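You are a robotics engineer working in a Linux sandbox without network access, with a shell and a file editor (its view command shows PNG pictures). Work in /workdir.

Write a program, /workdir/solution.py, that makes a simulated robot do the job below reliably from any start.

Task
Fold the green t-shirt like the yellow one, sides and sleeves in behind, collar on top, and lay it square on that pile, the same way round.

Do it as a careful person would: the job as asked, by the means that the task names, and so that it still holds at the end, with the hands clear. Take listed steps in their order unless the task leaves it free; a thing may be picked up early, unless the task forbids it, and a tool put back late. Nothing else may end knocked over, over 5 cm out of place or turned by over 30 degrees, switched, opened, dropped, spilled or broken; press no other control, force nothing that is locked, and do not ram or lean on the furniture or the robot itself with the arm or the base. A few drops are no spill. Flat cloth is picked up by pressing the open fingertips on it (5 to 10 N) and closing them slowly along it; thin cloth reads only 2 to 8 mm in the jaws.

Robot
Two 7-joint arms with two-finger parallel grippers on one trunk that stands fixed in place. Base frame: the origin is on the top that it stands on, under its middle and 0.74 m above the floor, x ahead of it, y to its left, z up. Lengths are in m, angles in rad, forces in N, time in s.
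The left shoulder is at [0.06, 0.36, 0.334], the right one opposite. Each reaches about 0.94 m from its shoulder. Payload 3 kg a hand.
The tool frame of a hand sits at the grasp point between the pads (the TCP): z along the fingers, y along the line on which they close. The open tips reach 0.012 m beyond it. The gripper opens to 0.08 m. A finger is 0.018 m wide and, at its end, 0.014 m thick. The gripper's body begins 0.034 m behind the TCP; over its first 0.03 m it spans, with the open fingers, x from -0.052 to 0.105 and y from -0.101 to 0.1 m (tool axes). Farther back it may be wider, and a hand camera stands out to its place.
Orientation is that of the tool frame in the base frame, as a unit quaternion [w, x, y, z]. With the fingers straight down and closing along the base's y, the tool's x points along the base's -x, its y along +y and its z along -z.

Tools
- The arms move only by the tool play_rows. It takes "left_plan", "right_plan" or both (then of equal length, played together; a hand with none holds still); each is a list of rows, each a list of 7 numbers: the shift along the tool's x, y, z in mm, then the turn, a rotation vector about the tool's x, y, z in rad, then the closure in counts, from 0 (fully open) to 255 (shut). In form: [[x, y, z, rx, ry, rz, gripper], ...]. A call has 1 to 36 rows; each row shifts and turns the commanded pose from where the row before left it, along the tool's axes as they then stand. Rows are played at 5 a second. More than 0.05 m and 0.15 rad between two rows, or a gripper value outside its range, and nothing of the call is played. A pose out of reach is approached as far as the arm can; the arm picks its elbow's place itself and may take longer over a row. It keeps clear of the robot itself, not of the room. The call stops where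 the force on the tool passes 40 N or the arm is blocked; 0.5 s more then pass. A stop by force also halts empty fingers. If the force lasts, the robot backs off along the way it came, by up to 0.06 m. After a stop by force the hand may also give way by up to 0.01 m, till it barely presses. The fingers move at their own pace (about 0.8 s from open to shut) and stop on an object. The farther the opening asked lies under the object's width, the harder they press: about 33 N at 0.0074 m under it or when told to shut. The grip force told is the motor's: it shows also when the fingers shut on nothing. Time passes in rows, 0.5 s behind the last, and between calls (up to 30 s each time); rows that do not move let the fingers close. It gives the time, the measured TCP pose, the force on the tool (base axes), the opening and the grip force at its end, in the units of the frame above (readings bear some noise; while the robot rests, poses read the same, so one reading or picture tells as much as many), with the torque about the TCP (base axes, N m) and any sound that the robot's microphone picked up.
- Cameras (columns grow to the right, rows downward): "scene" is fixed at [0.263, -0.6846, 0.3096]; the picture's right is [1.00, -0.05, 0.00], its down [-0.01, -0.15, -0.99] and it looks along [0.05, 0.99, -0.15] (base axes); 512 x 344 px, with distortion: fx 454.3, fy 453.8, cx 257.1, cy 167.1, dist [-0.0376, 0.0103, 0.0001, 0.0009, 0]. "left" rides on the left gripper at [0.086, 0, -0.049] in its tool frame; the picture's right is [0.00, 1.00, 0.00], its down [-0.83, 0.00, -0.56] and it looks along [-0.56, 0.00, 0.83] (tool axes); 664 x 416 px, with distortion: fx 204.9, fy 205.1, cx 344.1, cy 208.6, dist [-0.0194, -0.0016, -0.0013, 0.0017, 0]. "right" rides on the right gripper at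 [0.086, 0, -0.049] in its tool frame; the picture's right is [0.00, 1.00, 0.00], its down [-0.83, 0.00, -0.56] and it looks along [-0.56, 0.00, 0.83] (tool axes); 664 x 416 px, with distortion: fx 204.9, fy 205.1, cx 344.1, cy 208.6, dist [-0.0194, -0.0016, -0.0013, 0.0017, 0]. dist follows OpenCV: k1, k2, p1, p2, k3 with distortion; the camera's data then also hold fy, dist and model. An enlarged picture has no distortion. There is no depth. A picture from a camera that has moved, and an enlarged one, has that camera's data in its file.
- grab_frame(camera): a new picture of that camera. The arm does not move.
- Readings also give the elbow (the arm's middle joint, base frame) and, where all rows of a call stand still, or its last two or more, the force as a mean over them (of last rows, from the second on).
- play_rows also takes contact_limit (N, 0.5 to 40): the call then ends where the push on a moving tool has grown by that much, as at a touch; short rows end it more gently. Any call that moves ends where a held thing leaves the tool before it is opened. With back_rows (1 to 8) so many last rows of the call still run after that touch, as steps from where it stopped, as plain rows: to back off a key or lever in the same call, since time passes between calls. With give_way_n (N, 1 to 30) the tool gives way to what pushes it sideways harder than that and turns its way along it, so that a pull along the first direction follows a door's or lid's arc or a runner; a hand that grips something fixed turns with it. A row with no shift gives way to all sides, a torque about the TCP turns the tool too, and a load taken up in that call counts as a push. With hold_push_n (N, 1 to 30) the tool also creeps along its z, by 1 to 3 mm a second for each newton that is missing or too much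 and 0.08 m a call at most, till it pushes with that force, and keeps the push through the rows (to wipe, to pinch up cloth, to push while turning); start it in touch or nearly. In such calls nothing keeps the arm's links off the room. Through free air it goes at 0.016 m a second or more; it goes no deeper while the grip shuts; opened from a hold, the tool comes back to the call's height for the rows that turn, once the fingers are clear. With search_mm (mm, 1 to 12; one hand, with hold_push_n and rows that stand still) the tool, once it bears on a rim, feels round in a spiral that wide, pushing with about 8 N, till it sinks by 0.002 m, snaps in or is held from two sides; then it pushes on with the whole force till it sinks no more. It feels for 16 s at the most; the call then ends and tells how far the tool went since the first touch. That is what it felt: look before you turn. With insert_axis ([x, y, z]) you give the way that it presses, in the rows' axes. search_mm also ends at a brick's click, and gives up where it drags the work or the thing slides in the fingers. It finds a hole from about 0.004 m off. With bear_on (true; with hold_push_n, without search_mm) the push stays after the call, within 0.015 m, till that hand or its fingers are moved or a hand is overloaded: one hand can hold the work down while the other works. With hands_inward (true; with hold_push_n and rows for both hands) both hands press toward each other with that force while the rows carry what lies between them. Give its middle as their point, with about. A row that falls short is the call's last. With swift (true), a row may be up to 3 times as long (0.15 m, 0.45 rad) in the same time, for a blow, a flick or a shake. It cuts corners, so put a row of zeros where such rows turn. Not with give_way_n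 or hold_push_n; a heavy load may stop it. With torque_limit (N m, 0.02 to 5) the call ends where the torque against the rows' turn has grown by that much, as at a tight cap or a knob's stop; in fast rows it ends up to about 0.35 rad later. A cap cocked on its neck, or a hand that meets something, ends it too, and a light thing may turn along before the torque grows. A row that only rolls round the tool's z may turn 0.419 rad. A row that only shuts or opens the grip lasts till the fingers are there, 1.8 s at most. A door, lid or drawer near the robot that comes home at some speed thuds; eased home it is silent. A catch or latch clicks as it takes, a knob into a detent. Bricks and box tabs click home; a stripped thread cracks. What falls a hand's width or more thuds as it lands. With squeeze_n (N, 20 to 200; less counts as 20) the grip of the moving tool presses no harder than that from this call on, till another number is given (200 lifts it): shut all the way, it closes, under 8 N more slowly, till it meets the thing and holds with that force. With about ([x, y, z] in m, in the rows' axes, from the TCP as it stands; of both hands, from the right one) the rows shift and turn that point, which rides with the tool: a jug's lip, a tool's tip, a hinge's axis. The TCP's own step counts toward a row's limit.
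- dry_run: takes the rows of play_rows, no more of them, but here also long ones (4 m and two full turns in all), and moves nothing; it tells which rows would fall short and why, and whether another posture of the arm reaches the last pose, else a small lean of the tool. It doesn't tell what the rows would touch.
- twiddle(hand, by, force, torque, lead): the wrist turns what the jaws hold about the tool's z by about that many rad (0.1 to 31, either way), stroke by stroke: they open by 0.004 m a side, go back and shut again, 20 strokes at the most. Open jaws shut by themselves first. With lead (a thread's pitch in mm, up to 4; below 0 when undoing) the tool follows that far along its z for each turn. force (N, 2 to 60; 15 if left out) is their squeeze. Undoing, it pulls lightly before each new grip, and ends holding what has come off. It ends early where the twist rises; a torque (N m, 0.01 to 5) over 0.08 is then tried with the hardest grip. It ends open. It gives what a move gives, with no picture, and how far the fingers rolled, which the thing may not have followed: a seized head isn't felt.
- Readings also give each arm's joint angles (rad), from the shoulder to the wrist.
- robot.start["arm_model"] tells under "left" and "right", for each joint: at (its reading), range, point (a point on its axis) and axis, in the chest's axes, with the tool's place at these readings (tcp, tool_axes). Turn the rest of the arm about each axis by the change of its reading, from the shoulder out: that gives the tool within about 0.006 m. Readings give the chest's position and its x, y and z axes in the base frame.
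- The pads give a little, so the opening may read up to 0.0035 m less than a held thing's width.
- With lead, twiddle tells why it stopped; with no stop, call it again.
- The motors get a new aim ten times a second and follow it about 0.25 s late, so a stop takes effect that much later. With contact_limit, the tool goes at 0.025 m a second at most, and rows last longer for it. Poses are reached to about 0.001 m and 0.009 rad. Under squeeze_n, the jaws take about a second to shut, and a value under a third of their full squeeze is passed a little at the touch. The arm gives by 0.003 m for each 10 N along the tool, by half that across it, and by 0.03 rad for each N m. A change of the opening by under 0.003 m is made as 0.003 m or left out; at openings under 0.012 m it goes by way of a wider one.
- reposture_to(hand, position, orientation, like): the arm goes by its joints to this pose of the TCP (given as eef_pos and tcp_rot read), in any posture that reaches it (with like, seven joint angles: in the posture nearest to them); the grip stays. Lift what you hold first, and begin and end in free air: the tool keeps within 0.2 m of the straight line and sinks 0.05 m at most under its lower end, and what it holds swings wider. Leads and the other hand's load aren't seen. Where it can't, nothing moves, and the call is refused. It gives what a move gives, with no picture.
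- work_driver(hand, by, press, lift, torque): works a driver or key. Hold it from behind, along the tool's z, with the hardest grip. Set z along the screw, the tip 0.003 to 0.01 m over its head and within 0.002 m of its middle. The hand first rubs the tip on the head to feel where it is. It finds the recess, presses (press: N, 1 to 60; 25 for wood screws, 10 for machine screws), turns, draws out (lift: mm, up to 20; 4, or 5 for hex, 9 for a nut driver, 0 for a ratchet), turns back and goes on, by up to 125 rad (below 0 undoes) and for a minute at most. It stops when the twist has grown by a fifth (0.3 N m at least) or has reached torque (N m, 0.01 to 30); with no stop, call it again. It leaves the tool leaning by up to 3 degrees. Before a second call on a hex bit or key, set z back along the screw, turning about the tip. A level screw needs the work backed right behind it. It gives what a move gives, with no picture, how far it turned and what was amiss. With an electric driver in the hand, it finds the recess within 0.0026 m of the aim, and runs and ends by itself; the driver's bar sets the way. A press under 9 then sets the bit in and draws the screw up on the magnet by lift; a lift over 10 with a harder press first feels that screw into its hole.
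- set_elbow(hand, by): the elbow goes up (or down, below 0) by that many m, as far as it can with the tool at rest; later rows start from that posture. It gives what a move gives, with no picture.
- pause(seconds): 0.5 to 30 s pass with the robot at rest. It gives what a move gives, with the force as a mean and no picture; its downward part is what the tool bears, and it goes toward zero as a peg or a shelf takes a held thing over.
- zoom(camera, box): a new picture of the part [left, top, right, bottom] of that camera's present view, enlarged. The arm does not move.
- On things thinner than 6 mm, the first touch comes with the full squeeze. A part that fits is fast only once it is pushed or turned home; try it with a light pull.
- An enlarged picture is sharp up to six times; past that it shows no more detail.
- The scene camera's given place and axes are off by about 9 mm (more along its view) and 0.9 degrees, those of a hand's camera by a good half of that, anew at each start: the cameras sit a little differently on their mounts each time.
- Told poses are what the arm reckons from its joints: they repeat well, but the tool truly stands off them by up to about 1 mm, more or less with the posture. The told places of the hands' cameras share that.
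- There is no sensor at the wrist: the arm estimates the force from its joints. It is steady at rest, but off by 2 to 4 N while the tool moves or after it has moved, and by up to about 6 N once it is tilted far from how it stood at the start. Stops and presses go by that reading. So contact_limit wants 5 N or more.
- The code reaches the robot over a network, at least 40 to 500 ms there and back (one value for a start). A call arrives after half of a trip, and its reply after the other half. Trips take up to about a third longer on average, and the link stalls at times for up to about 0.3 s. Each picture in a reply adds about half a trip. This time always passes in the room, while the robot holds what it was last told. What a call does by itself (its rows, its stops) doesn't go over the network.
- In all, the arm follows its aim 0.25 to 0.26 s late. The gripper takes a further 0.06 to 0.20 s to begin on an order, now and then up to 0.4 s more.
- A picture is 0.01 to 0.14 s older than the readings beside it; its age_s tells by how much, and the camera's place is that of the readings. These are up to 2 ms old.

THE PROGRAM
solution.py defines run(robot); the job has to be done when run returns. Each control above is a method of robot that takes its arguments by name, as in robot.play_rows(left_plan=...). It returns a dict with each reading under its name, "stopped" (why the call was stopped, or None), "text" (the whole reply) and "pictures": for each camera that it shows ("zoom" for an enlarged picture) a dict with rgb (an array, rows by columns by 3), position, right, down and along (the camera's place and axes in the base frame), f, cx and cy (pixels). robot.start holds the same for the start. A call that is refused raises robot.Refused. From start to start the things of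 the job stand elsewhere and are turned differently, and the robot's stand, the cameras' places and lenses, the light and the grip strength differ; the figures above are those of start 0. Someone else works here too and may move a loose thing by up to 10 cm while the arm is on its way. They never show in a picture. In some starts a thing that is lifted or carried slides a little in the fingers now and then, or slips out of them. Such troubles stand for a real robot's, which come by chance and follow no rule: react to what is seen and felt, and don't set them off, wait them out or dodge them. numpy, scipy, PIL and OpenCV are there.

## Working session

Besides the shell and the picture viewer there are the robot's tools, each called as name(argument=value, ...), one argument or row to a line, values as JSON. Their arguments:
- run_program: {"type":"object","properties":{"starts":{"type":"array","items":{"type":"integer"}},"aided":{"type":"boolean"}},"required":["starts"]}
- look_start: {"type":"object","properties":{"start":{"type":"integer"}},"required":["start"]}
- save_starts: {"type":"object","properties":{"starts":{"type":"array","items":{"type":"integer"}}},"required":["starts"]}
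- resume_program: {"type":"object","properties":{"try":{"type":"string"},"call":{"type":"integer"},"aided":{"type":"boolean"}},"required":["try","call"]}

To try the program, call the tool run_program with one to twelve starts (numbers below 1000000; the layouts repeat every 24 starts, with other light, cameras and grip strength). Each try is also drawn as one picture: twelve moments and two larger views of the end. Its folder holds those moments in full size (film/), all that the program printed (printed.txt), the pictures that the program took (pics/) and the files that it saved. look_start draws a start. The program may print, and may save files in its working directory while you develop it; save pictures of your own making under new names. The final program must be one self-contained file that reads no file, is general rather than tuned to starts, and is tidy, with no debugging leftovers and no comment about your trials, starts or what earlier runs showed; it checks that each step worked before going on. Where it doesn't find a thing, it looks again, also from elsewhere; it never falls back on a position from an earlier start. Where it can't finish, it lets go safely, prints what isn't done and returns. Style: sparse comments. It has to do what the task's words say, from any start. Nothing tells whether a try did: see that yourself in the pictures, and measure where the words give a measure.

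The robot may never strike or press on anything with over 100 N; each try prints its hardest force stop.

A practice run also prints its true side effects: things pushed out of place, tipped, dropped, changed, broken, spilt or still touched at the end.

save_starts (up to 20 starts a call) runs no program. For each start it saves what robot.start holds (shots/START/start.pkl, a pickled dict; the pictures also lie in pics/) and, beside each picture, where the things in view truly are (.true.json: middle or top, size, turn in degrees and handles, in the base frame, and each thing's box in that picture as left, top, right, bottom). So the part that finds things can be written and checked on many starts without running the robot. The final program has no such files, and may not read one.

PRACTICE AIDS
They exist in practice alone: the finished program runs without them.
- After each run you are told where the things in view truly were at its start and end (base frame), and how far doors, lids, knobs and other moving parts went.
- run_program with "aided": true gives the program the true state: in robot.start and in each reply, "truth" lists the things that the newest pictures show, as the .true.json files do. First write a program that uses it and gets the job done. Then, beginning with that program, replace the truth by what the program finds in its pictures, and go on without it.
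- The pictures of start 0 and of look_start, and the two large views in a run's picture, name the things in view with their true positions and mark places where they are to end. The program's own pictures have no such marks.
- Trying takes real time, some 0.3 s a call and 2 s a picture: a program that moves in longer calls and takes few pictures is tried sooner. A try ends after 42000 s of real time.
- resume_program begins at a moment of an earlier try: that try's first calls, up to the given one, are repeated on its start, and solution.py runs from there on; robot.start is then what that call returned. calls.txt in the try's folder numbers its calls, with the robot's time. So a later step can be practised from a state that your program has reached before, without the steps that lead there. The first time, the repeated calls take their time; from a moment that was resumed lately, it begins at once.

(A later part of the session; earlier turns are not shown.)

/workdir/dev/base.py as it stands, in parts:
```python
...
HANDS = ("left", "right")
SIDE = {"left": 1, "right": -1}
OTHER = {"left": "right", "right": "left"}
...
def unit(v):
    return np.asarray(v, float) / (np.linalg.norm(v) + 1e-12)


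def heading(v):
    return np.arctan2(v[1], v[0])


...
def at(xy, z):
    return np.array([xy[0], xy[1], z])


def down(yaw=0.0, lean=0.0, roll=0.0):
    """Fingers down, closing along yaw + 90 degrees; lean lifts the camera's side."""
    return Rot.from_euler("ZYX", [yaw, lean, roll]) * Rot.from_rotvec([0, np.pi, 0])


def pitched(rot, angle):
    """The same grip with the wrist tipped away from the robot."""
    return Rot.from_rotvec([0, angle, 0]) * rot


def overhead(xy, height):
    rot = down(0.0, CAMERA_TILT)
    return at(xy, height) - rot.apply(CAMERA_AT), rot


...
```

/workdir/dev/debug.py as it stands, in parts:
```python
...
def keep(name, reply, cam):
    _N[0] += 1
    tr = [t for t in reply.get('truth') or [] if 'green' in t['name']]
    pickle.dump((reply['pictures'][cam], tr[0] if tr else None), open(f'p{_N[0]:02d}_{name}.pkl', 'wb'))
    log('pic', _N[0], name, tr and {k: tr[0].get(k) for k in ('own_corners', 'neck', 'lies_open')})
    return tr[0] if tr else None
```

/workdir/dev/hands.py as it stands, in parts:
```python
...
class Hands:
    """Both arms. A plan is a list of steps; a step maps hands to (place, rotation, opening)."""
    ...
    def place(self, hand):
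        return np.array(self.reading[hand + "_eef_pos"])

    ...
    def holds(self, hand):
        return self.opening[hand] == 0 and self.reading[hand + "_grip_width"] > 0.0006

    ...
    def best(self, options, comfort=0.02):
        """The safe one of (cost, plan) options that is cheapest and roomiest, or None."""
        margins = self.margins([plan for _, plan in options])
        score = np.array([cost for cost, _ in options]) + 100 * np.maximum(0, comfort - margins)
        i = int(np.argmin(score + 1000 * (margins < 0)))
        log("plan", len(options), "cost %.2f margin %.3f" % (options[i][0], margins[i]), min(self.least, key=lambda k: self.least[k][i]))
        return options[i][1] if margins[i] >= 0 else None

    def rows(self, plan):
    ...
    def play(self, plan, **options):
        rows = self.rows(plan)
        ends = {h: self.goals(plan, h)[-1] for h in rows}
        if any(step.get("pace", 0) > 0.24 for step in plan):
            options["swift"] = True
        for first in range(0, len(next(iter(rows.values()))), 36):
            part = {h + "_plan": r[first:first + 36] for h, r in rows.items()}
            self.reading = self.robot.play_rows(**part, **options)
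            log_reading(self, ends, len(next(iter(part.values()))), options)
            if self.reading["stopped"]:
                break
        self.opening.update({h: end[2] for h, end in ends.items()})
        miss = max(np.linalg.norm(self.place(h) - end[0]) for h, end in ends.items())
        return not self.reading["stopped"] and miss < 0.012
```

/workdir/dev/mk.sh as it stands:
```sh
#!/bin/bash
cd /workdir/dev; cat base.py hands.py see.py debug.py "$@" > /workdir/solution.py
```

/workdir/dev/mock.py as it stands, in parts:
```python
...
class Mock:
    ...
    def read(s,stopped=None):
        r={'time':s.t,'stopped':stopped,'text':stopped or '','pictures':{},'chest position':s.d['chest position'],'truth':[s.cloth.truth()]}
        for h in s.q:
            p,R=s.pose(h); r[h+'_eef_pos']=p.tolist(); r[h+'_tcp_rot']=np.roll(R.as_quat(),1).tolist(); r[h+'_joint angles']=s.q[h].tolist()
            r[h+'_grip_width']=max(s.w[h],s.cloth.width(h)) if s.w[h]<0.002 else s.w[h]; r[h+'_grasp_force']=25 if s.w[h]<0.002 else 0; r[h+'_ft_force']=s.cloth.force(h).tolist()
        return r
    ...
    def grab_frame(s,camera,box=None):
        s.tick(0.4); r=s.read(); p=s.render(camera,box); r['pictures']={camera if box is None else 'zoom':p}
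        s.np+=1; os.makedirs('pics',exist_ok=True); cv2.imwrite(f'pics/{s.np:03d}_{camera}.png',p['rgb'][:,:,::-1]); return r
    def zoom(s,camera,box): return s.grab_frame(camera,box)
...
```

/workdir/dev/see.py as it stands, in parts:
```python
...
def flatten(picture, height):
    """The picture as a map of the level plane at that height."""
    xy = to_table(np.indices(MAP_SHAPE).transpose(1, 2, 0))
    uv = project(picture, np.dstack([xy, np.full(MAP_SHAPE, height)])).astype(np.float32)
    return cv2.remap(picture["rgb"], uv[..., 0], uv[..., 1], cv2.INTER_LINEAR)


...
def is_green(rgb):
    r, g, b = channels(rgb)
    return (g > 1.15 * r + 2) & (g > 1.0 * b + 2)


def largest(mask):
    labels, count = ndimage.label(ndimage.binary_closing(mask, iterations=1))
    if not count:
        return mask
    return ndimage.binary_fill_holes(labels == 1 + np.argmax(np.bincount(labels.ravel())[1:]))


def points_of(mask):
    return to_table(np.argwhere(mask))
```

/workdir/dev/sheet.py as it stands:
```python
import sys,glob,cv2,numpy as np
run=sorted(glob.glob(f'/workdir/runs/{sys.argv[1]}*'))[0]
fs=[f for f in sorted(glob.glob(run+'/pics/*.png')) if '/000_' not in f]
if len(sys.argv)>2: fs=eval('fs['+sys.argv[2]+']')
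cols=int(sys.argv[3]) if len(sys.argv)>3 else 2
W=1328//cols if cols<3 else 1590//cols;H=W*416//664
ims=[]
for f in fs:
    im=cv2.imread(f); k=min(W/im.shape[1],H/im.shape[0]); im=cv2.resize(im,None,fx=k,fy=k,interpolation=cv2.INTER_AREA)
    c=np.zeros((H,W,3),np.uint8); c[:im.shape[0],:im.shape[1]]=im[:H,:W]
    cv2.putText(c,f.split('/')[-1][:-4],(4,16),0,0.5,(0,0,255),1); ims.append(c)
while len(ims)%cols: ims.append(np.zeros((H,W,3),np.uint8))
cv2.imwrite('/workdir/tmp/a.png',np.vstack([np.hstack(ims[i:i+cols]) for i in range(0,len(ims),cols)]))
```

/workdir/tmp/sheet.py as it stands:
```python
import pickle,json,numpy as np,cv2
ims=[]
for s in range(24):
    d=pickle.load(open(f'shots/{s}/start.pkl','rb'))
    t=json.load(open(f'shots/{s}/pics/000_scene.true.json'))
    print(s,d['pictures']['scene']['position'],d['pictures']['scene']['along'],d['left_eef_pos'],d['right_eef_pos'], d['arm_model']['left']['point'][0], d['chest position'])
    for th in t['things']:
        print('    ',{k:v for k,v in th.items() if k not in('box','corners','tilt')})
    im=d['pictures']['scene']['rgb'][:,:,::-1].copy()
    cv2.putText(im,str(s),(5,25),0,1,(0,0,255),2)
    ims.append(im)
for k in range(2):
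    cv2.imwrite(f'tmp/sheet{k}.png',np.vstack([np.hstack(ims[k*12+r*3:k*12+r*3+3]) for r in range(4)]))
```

View /workdir/tmp/a.png

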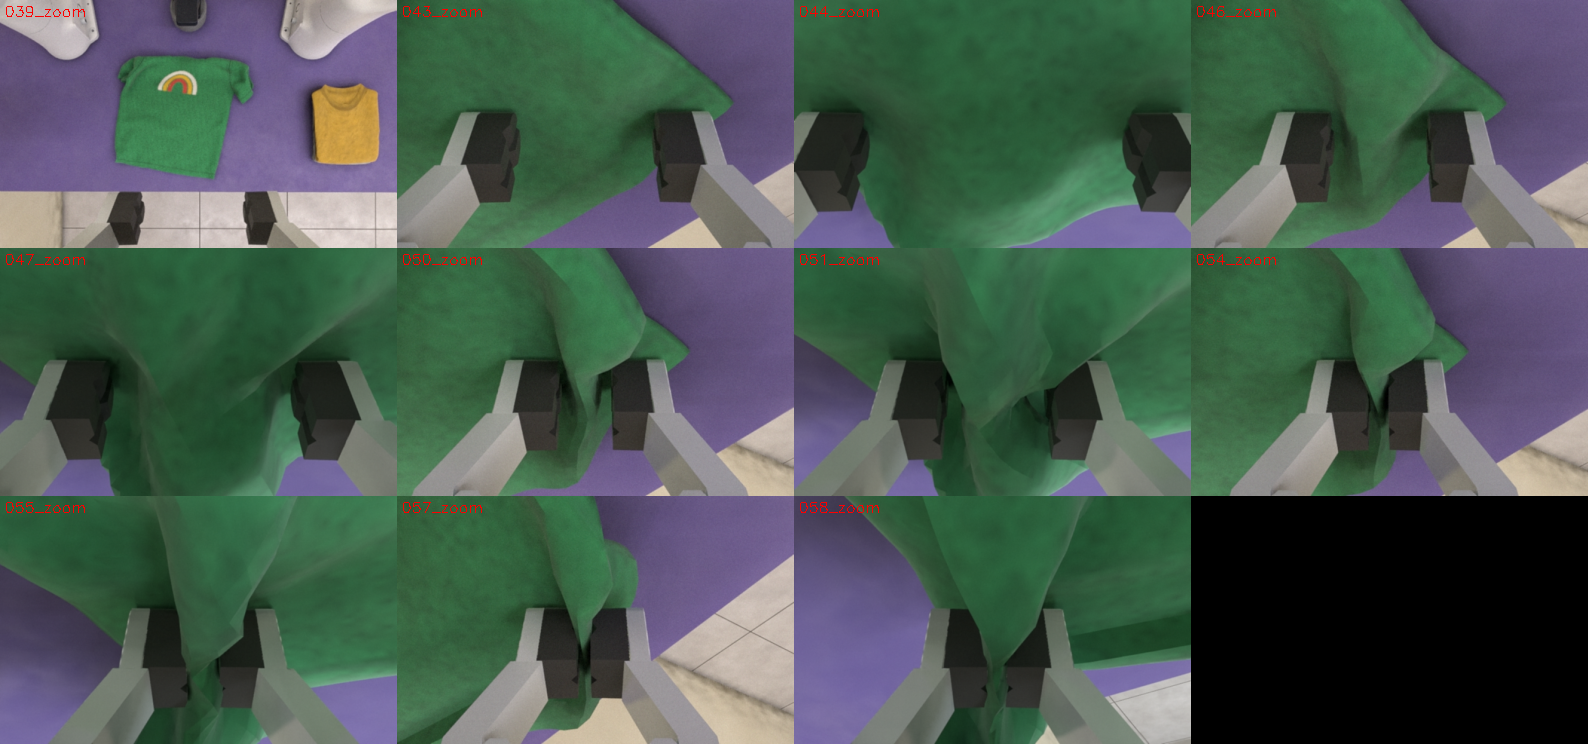

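```bash
cd /workdir; python3 - <<'E'
s=open('dev/hands.py').read()
s=s.replace('''        rows = self.rows(plan)
        ends''','''        rows = self.rows(plan)
        if "hold_push_n" in options:
            for r in rows.values():
                for i, row in enumerate(r):
                    row[0] += 0.3 * (-1) ** i
        ends''')
open('dev/hands.py','w').write(s)
E
cat > dev/x.py <<'E'

FAST = 0.4
def park(hand):
    return np.array([0.44, SIDE[hand] * 0.50, 0.33]), down(-SIDE[hand] * 0.4, 0.3)
def yaw_for(h, closing): return SIDE[h] * ((SIDE[h] * (closing - np.pi / 2) + 2.3) % np.pi - 2.3)
class X:
    def __init__(s, robot): s.robot = robot; s.H = Hands(robot)
    def go(s, plan, **kw):
        s.H.best([(0, plan)]); return s.H.play(plan, **kw)
    def peek(s, name='scene'): return keep(name, s.robot.grab_frame(camera='scene'), 'scene')
    def look(s, hand='left', first=(), xy=(0.32, 0.0), height=0.55, box=(190, 112, 498, 305)):
        s.go(list(first) + [{hand: overhead(xy, height), OTHER[hand]: park(OTHER[hand]), 'pace': FAST}])
        r = s.robot.zoom(camera=hand, box=list(box)); s.truth = keep('top', r, 'zoom')
        s.map = flatten(r['pictures']['zoom'], 0.005); s.mask = largest(is_green(s.map)); s.P = points_of(s.mask)
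    def pinch(s, T, opening=0.04, z=0.02, force=8, first=(), also={}):
        H = s.H
        s.go(list(first) + [{**{h: (at(xy, z + 0.06), r, opening) for h, (xy, r) in T.items()}, **also, 'pace': FAST}, {h: (at(xy, z),) for h, (xy, r) in T.items()}])
        H.play([{**{h: () for h in T}, 'rows': 4}], hold_push_n=force)
        H.play([{**{h: (None, None, 0.0) for h in T}, 'rows': int(round(opening / 0.007))}, {'rows': 1}], hold_push_n=force)
        return all(H.holds(h) for h in T)
    def spread(s, hands, opening=0.04, force=5):
        s.H.play([{**{h: () for h in hands}, 'rows': 3}, {**{h: (None, None, opening) for h in hands}, 'rows': 6}], hold_push_n=force)
        return [{h: (s.H.place(h) + [0, 0, 0.07],) for h in hands}]
E
cat > dev/e5.py <<'E'

def run(robot):
    x = X(robot); H = x.H
    K = np.array([[0.417, -0.206], [0.479, 0.071]])
    e = unit(K[1] - K[0]); n = np.array([-e[1], e[0]])
    T = {'right': K[0] + 0.02 * e + 0.035 * n, 'left': K[1] - 0.02 * e + 0.035 * n}
    x.pinch({h: (T[h], down(yaw_for(h, heading(n)))) for h in HANDS})
    half = np.linalg.norm(T['left'] - T['right']) / 2 + 0.004
    def both(xx, z, pitch, **kw): return {**{h: (np.array([xx, SIDE[h] * half, z]), pitched(down(-SIDE[h] * np.pi / 2), pitch)) for h in HANDS}, **kw}
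    x.go([both(0.40, 0.15, 0), both(0.3, 0.43, 0.4, pace=0.3), {'rows': 3}]); x.peek()
    x.go([both(0.15, 0.39, 0.75), {'rows': 2}, both(0.15, 0.35, 0.75), both(0.46, 0.05, 0), both(0.485, 0.019, 0)]); x.peek()
    x.look(first=x.spread(HANDS))
E
dev/mk.sh x.py e5.py; python3 dev/mock.py static 3; grep plan runs/m_start3/log.txt
```

```text
start 3 sim 23 real 1 
plan 1 cost 0.00 margin 0.021 right joints
plan 1 cost 0.00 margin 0.028 right joints
plan 1 cost 0.00 margin 0.010 right wall
plan 1 cost 0.00 margin 0.042 right joints
```

resume_program(
  try="007_start3",
  call=28,
  aided=true,
)

```text
start 3: the program ran to its end; ended at 108 s after 10 calls; force stops 0; side effects: none; picture: runs/011_start3/film.png
truly, at the start (base frame, m): green t-shirt middle [0.267, -0.006, 0.022], its own corners (two of the hem, then the upper outer ends) [[0.321, 0.008, 0.003], [0.262, -0.01, 0.002], [0.247, 0.061, 0.001], [0.289, -0.127, 0.001]], the middle of its top edge [0.216, -0.031, 0.002], 22% lying open; folded yellow t-shirt middle [0.319, 0.435, 0.031], turned 91.0 degrees; folded cream t-shirt middle [0.32, 0.443, 0.01], turned 89.0 degrees
truly, at the end (base frame, m): green t-shirt middle [0.308, -0.008, 0.005], its own corners (two of the hem, then the upper outer ends) [[0.501, -0.149, 0.002], [0.523, 0.137, 0.001], [0.217, 0.153, 0.001], [0.223, -0.164, 0.001]], the middle of its top edge [0.115, 0.001, 0.002], 86% lying open
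```

```bash
cd /workdir; sed 's/ q=\[[^]]*\]//g' runs/011_start3/log.txt; python3 dev/sheet.py 011 1: 2; cat runs/011_start3/calls.txt | tail -3
```

```text
plan 1 cost 0.00 margin 0.019 right joints
  t=82.3 real=45 n=10 swift l:[0.438 0.059 0.02 ] miss=0.003 w=0.0396 F=[-0.5 -0.6 -0.4] r:[ 0.387 -0.178  0.02 ] miss=0.001 w=0.0381 F=[ 2.4 -1.4  0.5]
  t=83.7 real=99 n=4 hold_push_n l:[0.438 0.059 0.015] miss=0.005 w=0.0396 F=[-2.7  1.5  8.5] r:[ 0.387 -0.178  0.015] miss=0.005 w=0.0381 F=[-1.5 -4.4 13.4]
  t=90.7 real=437 n=7 hold_push_n l:[0.439 0.058 0.015] miss=0.001 w=0.0056 F=[-0.9  0.4  7.8] r:[ 0.387 -0.178  0.015] miss=0.000 w=0.0059 F=[ 3.5 -3.3  8.2]
plan 1 cost 0.00 margin 0.028 right joints
  t=93.7 real=514 n=12 swift l:[0.3   0.125 0.426] miss=0.004 w=0.0033 F=[ 1.2  0.7 -1.8] r:[ 0.3   -0.126  0.428] miss=0.002 w=0.0056 F=[ 1.3 -4.3  0. ]
pic 1 scene {'own_corners': [[0.309, -0.144, 0.397], [0.308, 0.14, 0.393], [0.302, 0.168, 0.108], [0.31, -0.158, 0.116]], 'neck': [0.3, 0.002, 0.036], 'lies_open': 0.15}
plan 1 cost 0.00 margin 0.011 right wall
  t=98.0 real=619 n=18  l:[0.483 0.124 0.019] miss=0.002 w=0.0033 F=[-1.3 -0.9  0.5] r:[ 0.485 -0.127  0.019] miss=0.001 w=0.0052 F=[ 1.9 -1.1  0.1]
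pic 2 scene {'own_corners': [[0.503, -0.149, 0.002], [0.508, 0.137, 0.001], [0.216, 0.153, 0.001], [0.223, -0.164, 0.001]], 'neck': [0.115, 0.001, 0.002], 'lies_open': 0.84}
  t=105.5 real=759 n=9 hold_push_n l:[0.484 0.123 0.015] miss=0.004 w=0.0396 F=[ 0.4 -0.7  3.8] r:[ 0.485 -0.127  0.015] miss=0.004 w=0.0400 F=[ 4.  -0.6  4.8]
plan 1 cost 0.00 margin 0.042 right joints
  t=107.9 real=775 n=9 swift l:[0.365 0.001 0.46 ] miss=0.002 w=0.0396 F=[ 1.6  0.9 -1.8] r:[ 0.437 -0.499  0.329] miss=0.003 w=0.0403 F=[ 0.8 -2.4  1.6]
pic 3 top {'own_corners': [[0.501, -0.149, 0.002], [0.523, 0.137, 0.001], [0.217, 0.153, 0.001], [0.223, -0.164, 0.001]], 'neck': [0.115, 0.001, 0.002], 'lies_open': 0.86}
36 105.5 s play_rows
37 107.9 s play_rows
38 108.0 s zoom
```

View /workdir/tmp/a.png

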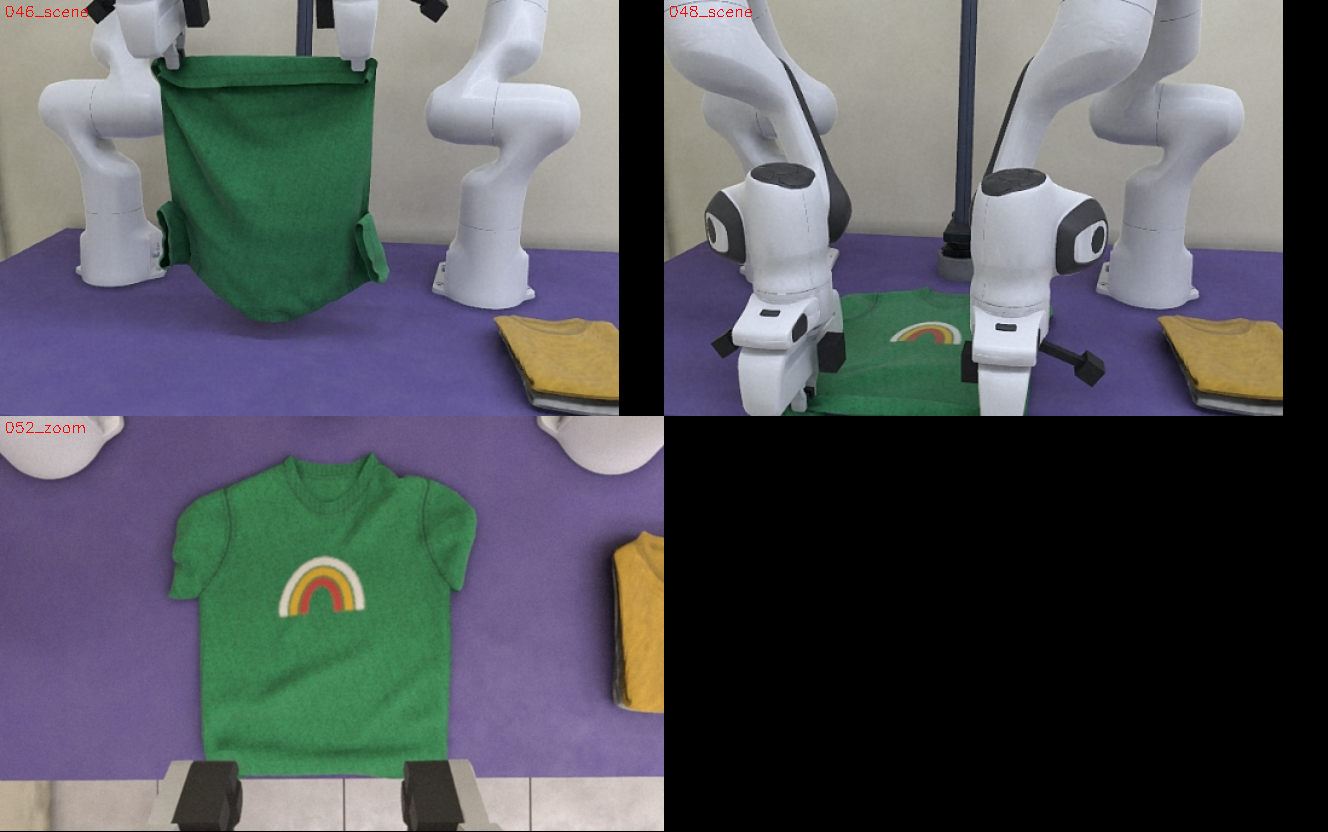

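```bash
cd /workdir; ls; ls dev runs; cat dev/base.py dev/hands.py
```

```text
dev
pics
runs
shots
solution.py
start0
tmp
dev:
base.py
debug.py
e1.py
e2.py
e3.py
e4.py
e5.py
hands.py
kin.py
lib.py
mk.sh
mock.py
see.py
sheet.py
tops.py
vis.py
x.py

runs:
002_start1
004_start0
005_start0
006_start1
006_start2
006_start3
006_start4
007_start0
007_start1
007_start10
007_start11
007_start2
007_start3
007_start4
007_start5
007_start6
007_start7
007_start8
007_start9
008_start0
009_start0
010_start3
011_start3
m_start0
m_start1
m_start2
m_start3
import cv2
import numpy as np
from scipy import ndimage, optimize
from scipy.spatial.transform import Rotation as Rot

HANDS = ("left", "right")
SIDE = {"left": 1, "right": -1}
OTHER = {"left": "right", "right": "left"}
FULL_OPEN = 0.08
TIP = 0.012
CAMERA_AT = np.array([0.086, 0.0, -0.049])
CAMERA_TILT = 0.594
WALL_X = -0.22


# ---------------------------------------------------------------- geometry

def unit(v):
    return np.asarray(v, float) / (np.linalg.norm(v) + 1e-12)


def heading(v):
    return np.arctan2(v[1], v[0])


def direction(angle):
    return np.array([np.cos(angle), np.sin(angle)])


def at(xy, z):
    return np.array([xy[0], xy[1], z])


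def down(yaw=0.0, lean=0.0, roll=0.0):
    """Fingers down, closing along yaw + 90 degrees; lean lifts the camera's side."""
    return Rot.from_euler("ZYX", [yaw, lean, roll]) * Rot.from_rotvec([0, np.pi, 0])


def pitched(rot, angle):
    """The same grip with the wrist tipped away from the robot."""
    return Rot.from_rotvec([0, angle, 0]) * rot


def overhead(xy, height):
    rot = down(0.0, CAMERA_TILT)
    return at(xy, height) - rot.apply(CAMERA_AT), rot


# ---------------------------------------------------------------- arms

class ArmModel:
    """Predicts the joints and the swept volume of one arm for a batch of tool paths."""

    TOOL_BALLS = np.array([
        [0, 0.025, -0.012, 0.022], [0, -0.025, -0.012, 0.022], [0.086, 0, -0.052, 0.024],
        [-0.03, 0, -0.06, 0.028], [0, 0.072, -0.064, 0.036], [0, -0.072, -0.064, 0.036],
        [0, 0, -0.125, 0.075], [0, 0, -0.19, 0.052], [0, 0, -0.245, 0.052]])
    LINK_RADII = [0.09, 0.075, 0.075, 0.075, 0.07, 0.07, 0.07, 0.07, 0.07, 0.07, 0.06, 0.06]
    RADII = np.r_[LINK_RADII, TOOL_BALLS[:, 3]]

    def __init__(self, model, chest):
        self.zero = np.array(model["at"])
        self.low, self.high = np.array(model["range"]).T
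        self.points = np.array(model["point"]) + chest
        self.axes = np.array([unit(a) for a in model["axis"]])
        self.tcp = np.array(model["tcp"]) + chest
        self.tool = Rot.from_matrix(np.array(model["tool_axes"]).T).as_matrix()
        self.skew = [np.cross(np.eye(3), a) for a in self.axes]

    def forward(self, q):
        rot, shift = np.tile(np.eye(3), (len(q), 1, 1)), np.zeros((len(q), 3))
        points, axes = [], []
        for i, k in enumerate(self.skew):
            points.append(rot @ self.points[i] + shift)
            axes.append(rot @ self.axes[i])
            turn = (q[:, i] - self.zero[i])[:, None, None]
            rot = rot @ (np.eye(3) + np.sin(turn) * k + (1 - np.cos(turn)) * (k @ k))
            shift = points[-1] - rot @ self.points[i]
        return rot @ self.tcp + shift, rot @ self.tool, np.stack(points, 1), np.stack(axes, 1)

    def follow(self, q, places, rots):
        """Joint paths for tool paths (paths x steps), moving the joints as little as it can."""
        q = np.tile(q, (len(places), 1))
        path = []
        for t in range(places.shape[1]):
            for _ in range(2):
                tcp, rot, points, axes = self.forward(q)
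                error = np.c_[places[:, t] - tcp,
                              0.5 * np.cross(rot, rots[:, t], axis=1).sum(2)]
                jac = np.concatenate([np.cross(axes, tcp[:, None] - points), axes], 2)
                gram = jac.transpose(0, 2, 1) @ jac + 1e-4 * np.eye(6)
                step = (jac @ np.linalg.solve(gram, error[..., None]))[..., 0]
                step *= np.minimum(1, 0.4 / (np.abs(step).max(1, keepdims=True) + 1e-9))
                q = np.clip(q + step, self.low, self.high)
            path.append(q)
        return np.stack(path, 1)

    def balls(self, q):
        tcp, rot, p, a = self.forward(q.reshape(-1, 7))
        shoulder, upper, elbow, wrist = p[:, 1], p[:, 2], p[:, 3], p[:, 4]
        fore = a[:, 4] * np.sum((elbow - wrist) * a[:, 4], 1, keepdims=True)
        links = [shoulder - [0, 0, 0.28], shoulder - [0, 0, 0.13],
                 shoulder + 0.055 * a[:, 1], shoulder - 0.055 * a[:, 1],
                 0.4 * shoulder + 0.6 * upper, elbow + 0.05 * a[:, 3], elbow - 0.05 * a[:, 3],
                 wrist + 0.75 * fore, wrist + 0.5 * fore, wrist + 0.25 * fore,
                 wrist + 0.055 * a[:, 5], wrist - 0.055 * a[:, 5]]
        tool = tcp[:, None] + self.TOOL_BALLS[:, :3] @ rot.transpose(0, 2, 1)
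        balls = np.concatenate([np.stack(links, 1), tool], 1)
        return tcp.reshape(*q.shape[:-1], 3), balls.reshape(*q.shape[:-1], -1, 3)

    def rehearse(self, q, places, rots):
        """Balls along each path and its least margins (m; joint margins count 0.1 m a radian)."""
        path = self.follow(q, places, rots)
        tcp, balls = self.balls(path)
        mast = np.stack([-0.01 - 0.12 * balls[..., 2], 0 * balls[..., 2]], -1)
        foot = np.linalg.norm(balls - [0.02, 0, 0.06], axis=-1) - 0.06
        pole = np.linalg.norm(balls[..., :2] - mast, axis=-1) - 0.035
        own = np.linalg.norm(balls[:, :, :4, None] - balls[:, :, None, 10:], axis=-1)
        margins = {
            "reach": 0.05 - 10 * np.linalg.norm(tcp - places, axis=-1),
            "joints": 0.1 * (np.minimum(path - self.low, self.high - path).min(-1) - 0.03),
            "wall": (balls[..., 0] - self.RADII).min(-1) - WALL_X,
            "mast": (np.minimum(foot, pole) - self.RADII).min(-1),
            "base": (own - self.RADII[:4, None] - self.RADII[10:]).min((-1, -2)),
            "table": (balls[..., 5:12, 2] - self.RADII[5:12]).min(-1) - 0.06}
        return path, balls, margins


class Trouble(Exception):
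    """A step did not work out."""


def between(a, b, fractions):
    """Places, rotations and openings on the straight way from goal a to goal b."""
    f = np.asarray(fractions)[:, None]
    turn = (a[1].inv() * b[1]).as_rotvec()
    return a[0] + (b[0] - a[0]) * f, a[1] * Rot.from_rotvec(turn * f), a[2] + (b[2] - a[2]) * f[:, 0]


class Hands:
    """Both arms. A plan is a list of steps; a step maps hands to (place, rotation, opening)."""

    def __init__(self, robot):
        self.robot = robot
        self.reading = robot.start
        chest = np.array(robot.start["chest position"])
        self.model = {h: ArmModel(START_MODEL(robot)[h], chest) for h in HANDS}
        self.opening = {h: 0.0 if robot.start[h + "_grasp_force"] > 10 else robot.start[h + "_grip_width"] for h in HANDS}

    def place(self, hand):
        return np.array(self.reading[hand + "_eef_pos"])

    def rot(self, hand):
        return Rot.from_quat(np.roll(self.reading[hand + "_tcp_rot"], -1))

    def joints(self, hand):
        return np.array(self.reading[hand + "_joint angles"])

    def holds(self, hand):
        return self.opening[hand] == 0 and self.reading[hand + "_grip_width"] > 0.0006

    def goals(self, plan, hand):
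        """The hand's present state and its state after each step; None keeps a value."""
        goals = [(self.place(hand), self.rot(hand), self.opening[hand])]
        for step in plan:
            asked = tuple(step.get(hand, ())) + (None,) * 3
            goals.append(tuple(old if new is None else new for old, new in zip(goals[-1], asked)))
        return goals

    def margins(self, plans, samples=8):
        """The least clearance of each of several equally long plans."""
        fractions = np.arange(1, samples + 1) / samples
        balls, least = {}, {}
        for hand in HANDS:
            places, rots = [], []
            for plan in plans:
                goals = self.goals(plan, hand)
                legs = [between(a, b, fractions) for a, b in zip(goals, goals[1:])]
                places.append(np.concatenate([leg[0] for leg in legs]))
                rots.append(np.concatenate([leg[1].as_matrix() for leg in legs]))
            _, balls[hand], found = self.model[hand].rehearse(
                self.joints(hand), np.array(places), np.array(rots))
            least.update({hand + " " + name: m[:, 1:].min(1) for name, m in found.items()})
        left, right = (balls[h][:, 1:, 4:].astype(np.float32) for h in HANDS)
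        gaps = np.linalg.norm(left[:, :, :, None] - right[:, :, None], axis=-1)
        radii = ArmModel.RADII[4:]
        least["arms"] = (gaps - radii - radii[:, None]).min((1, 2, 3))
        self.least = least
        return np.min(list(least.values()), 0)

    def best(self, options, comfort=0.02):
        """The safe one of (cost, plan) options that is cheapest and roomiest, or None."""
        margins = self.margins([plan for _, plan in options])
        score = np.array([cost for cost, _ in options]) + 100 * np.maximum(0, comfort - margins)
        i = int(np.argmin(score + 1000 * (margins < 0)))
        log("plan", len(options), "cost %.2f margin %.3f" % (options[i][0], margins[i]), min(self.least, key=lambda k: self.least[k][i]))
        return options[i][1] if margins[i] >= 0 else None

    def rows(self, plan):
        goals = {h: self.goals(plan, h) for h in HANDS if any(h in step for step in plan)}
        rows = {h: [] for h in goals}
        for i, step in enumerate(plan):
            pace = step.get("pace", 0.22) / 5
            count = step.get("rows", 1)
            for g in goals.values():
                count = max(count, np.linalg.norm(g[i + 1][0] - g[i][0]) / pace,
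                            (g[i][1].inv() * g[i + 1][1]).magnitude() / max(0.14, 3.3 * pace))
            count = int(np.ceil(count - 1e-6))
            for hand, g in goals.items():
                places, rots, openings = between(g[i], g[i + 1], np.arange(count + 1) / count)
                shifts = rots[:-1].inv().apply(np.diff(places, axis=0)) * 1000
                turns = (rots[:-1].inv() * rots[1:]).as_rotvec()
                closure = np.clip(np.round(255 * (1 - openings[1:] / FULL_OPEN)), 0, 255)
                rows[hand] += np.c_[shifts, turns, closure].tolist()
        return rows

    def play(self, plan, **options):
        rows = self.rows(plan)
        if "hold_push_n" in options:
            for r in rows.values():
                for i, row in enumerate(r):
                    row[0] += 0.3 * (-1) ** i
        ends = {h: self.goals(plan, h)[-1] for h in rows}
        if any(step.get("pace", 0) > 0.24 for step in plan):
            options["swift"] = True
        for first in range(0, len(next(iter(rows.values()))), 36):
            part = {h + "_plan": r[first:first + 36] for h, r in rows.items()}
            self.reading = self.robot.play_rows(**part, **options)
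            log_reading(self, ends, len(next(iter(part.values()))), options)
            if self.reading["stopped"]:
                break
        self.opening.update({h: end[2] for h, end in ends.items()})
        miss = max(np.linalg.norm(self.place(h) - end[0]) for h, end in ends.items())
        return not self.reading["stopped"] and miss < 0.012
```

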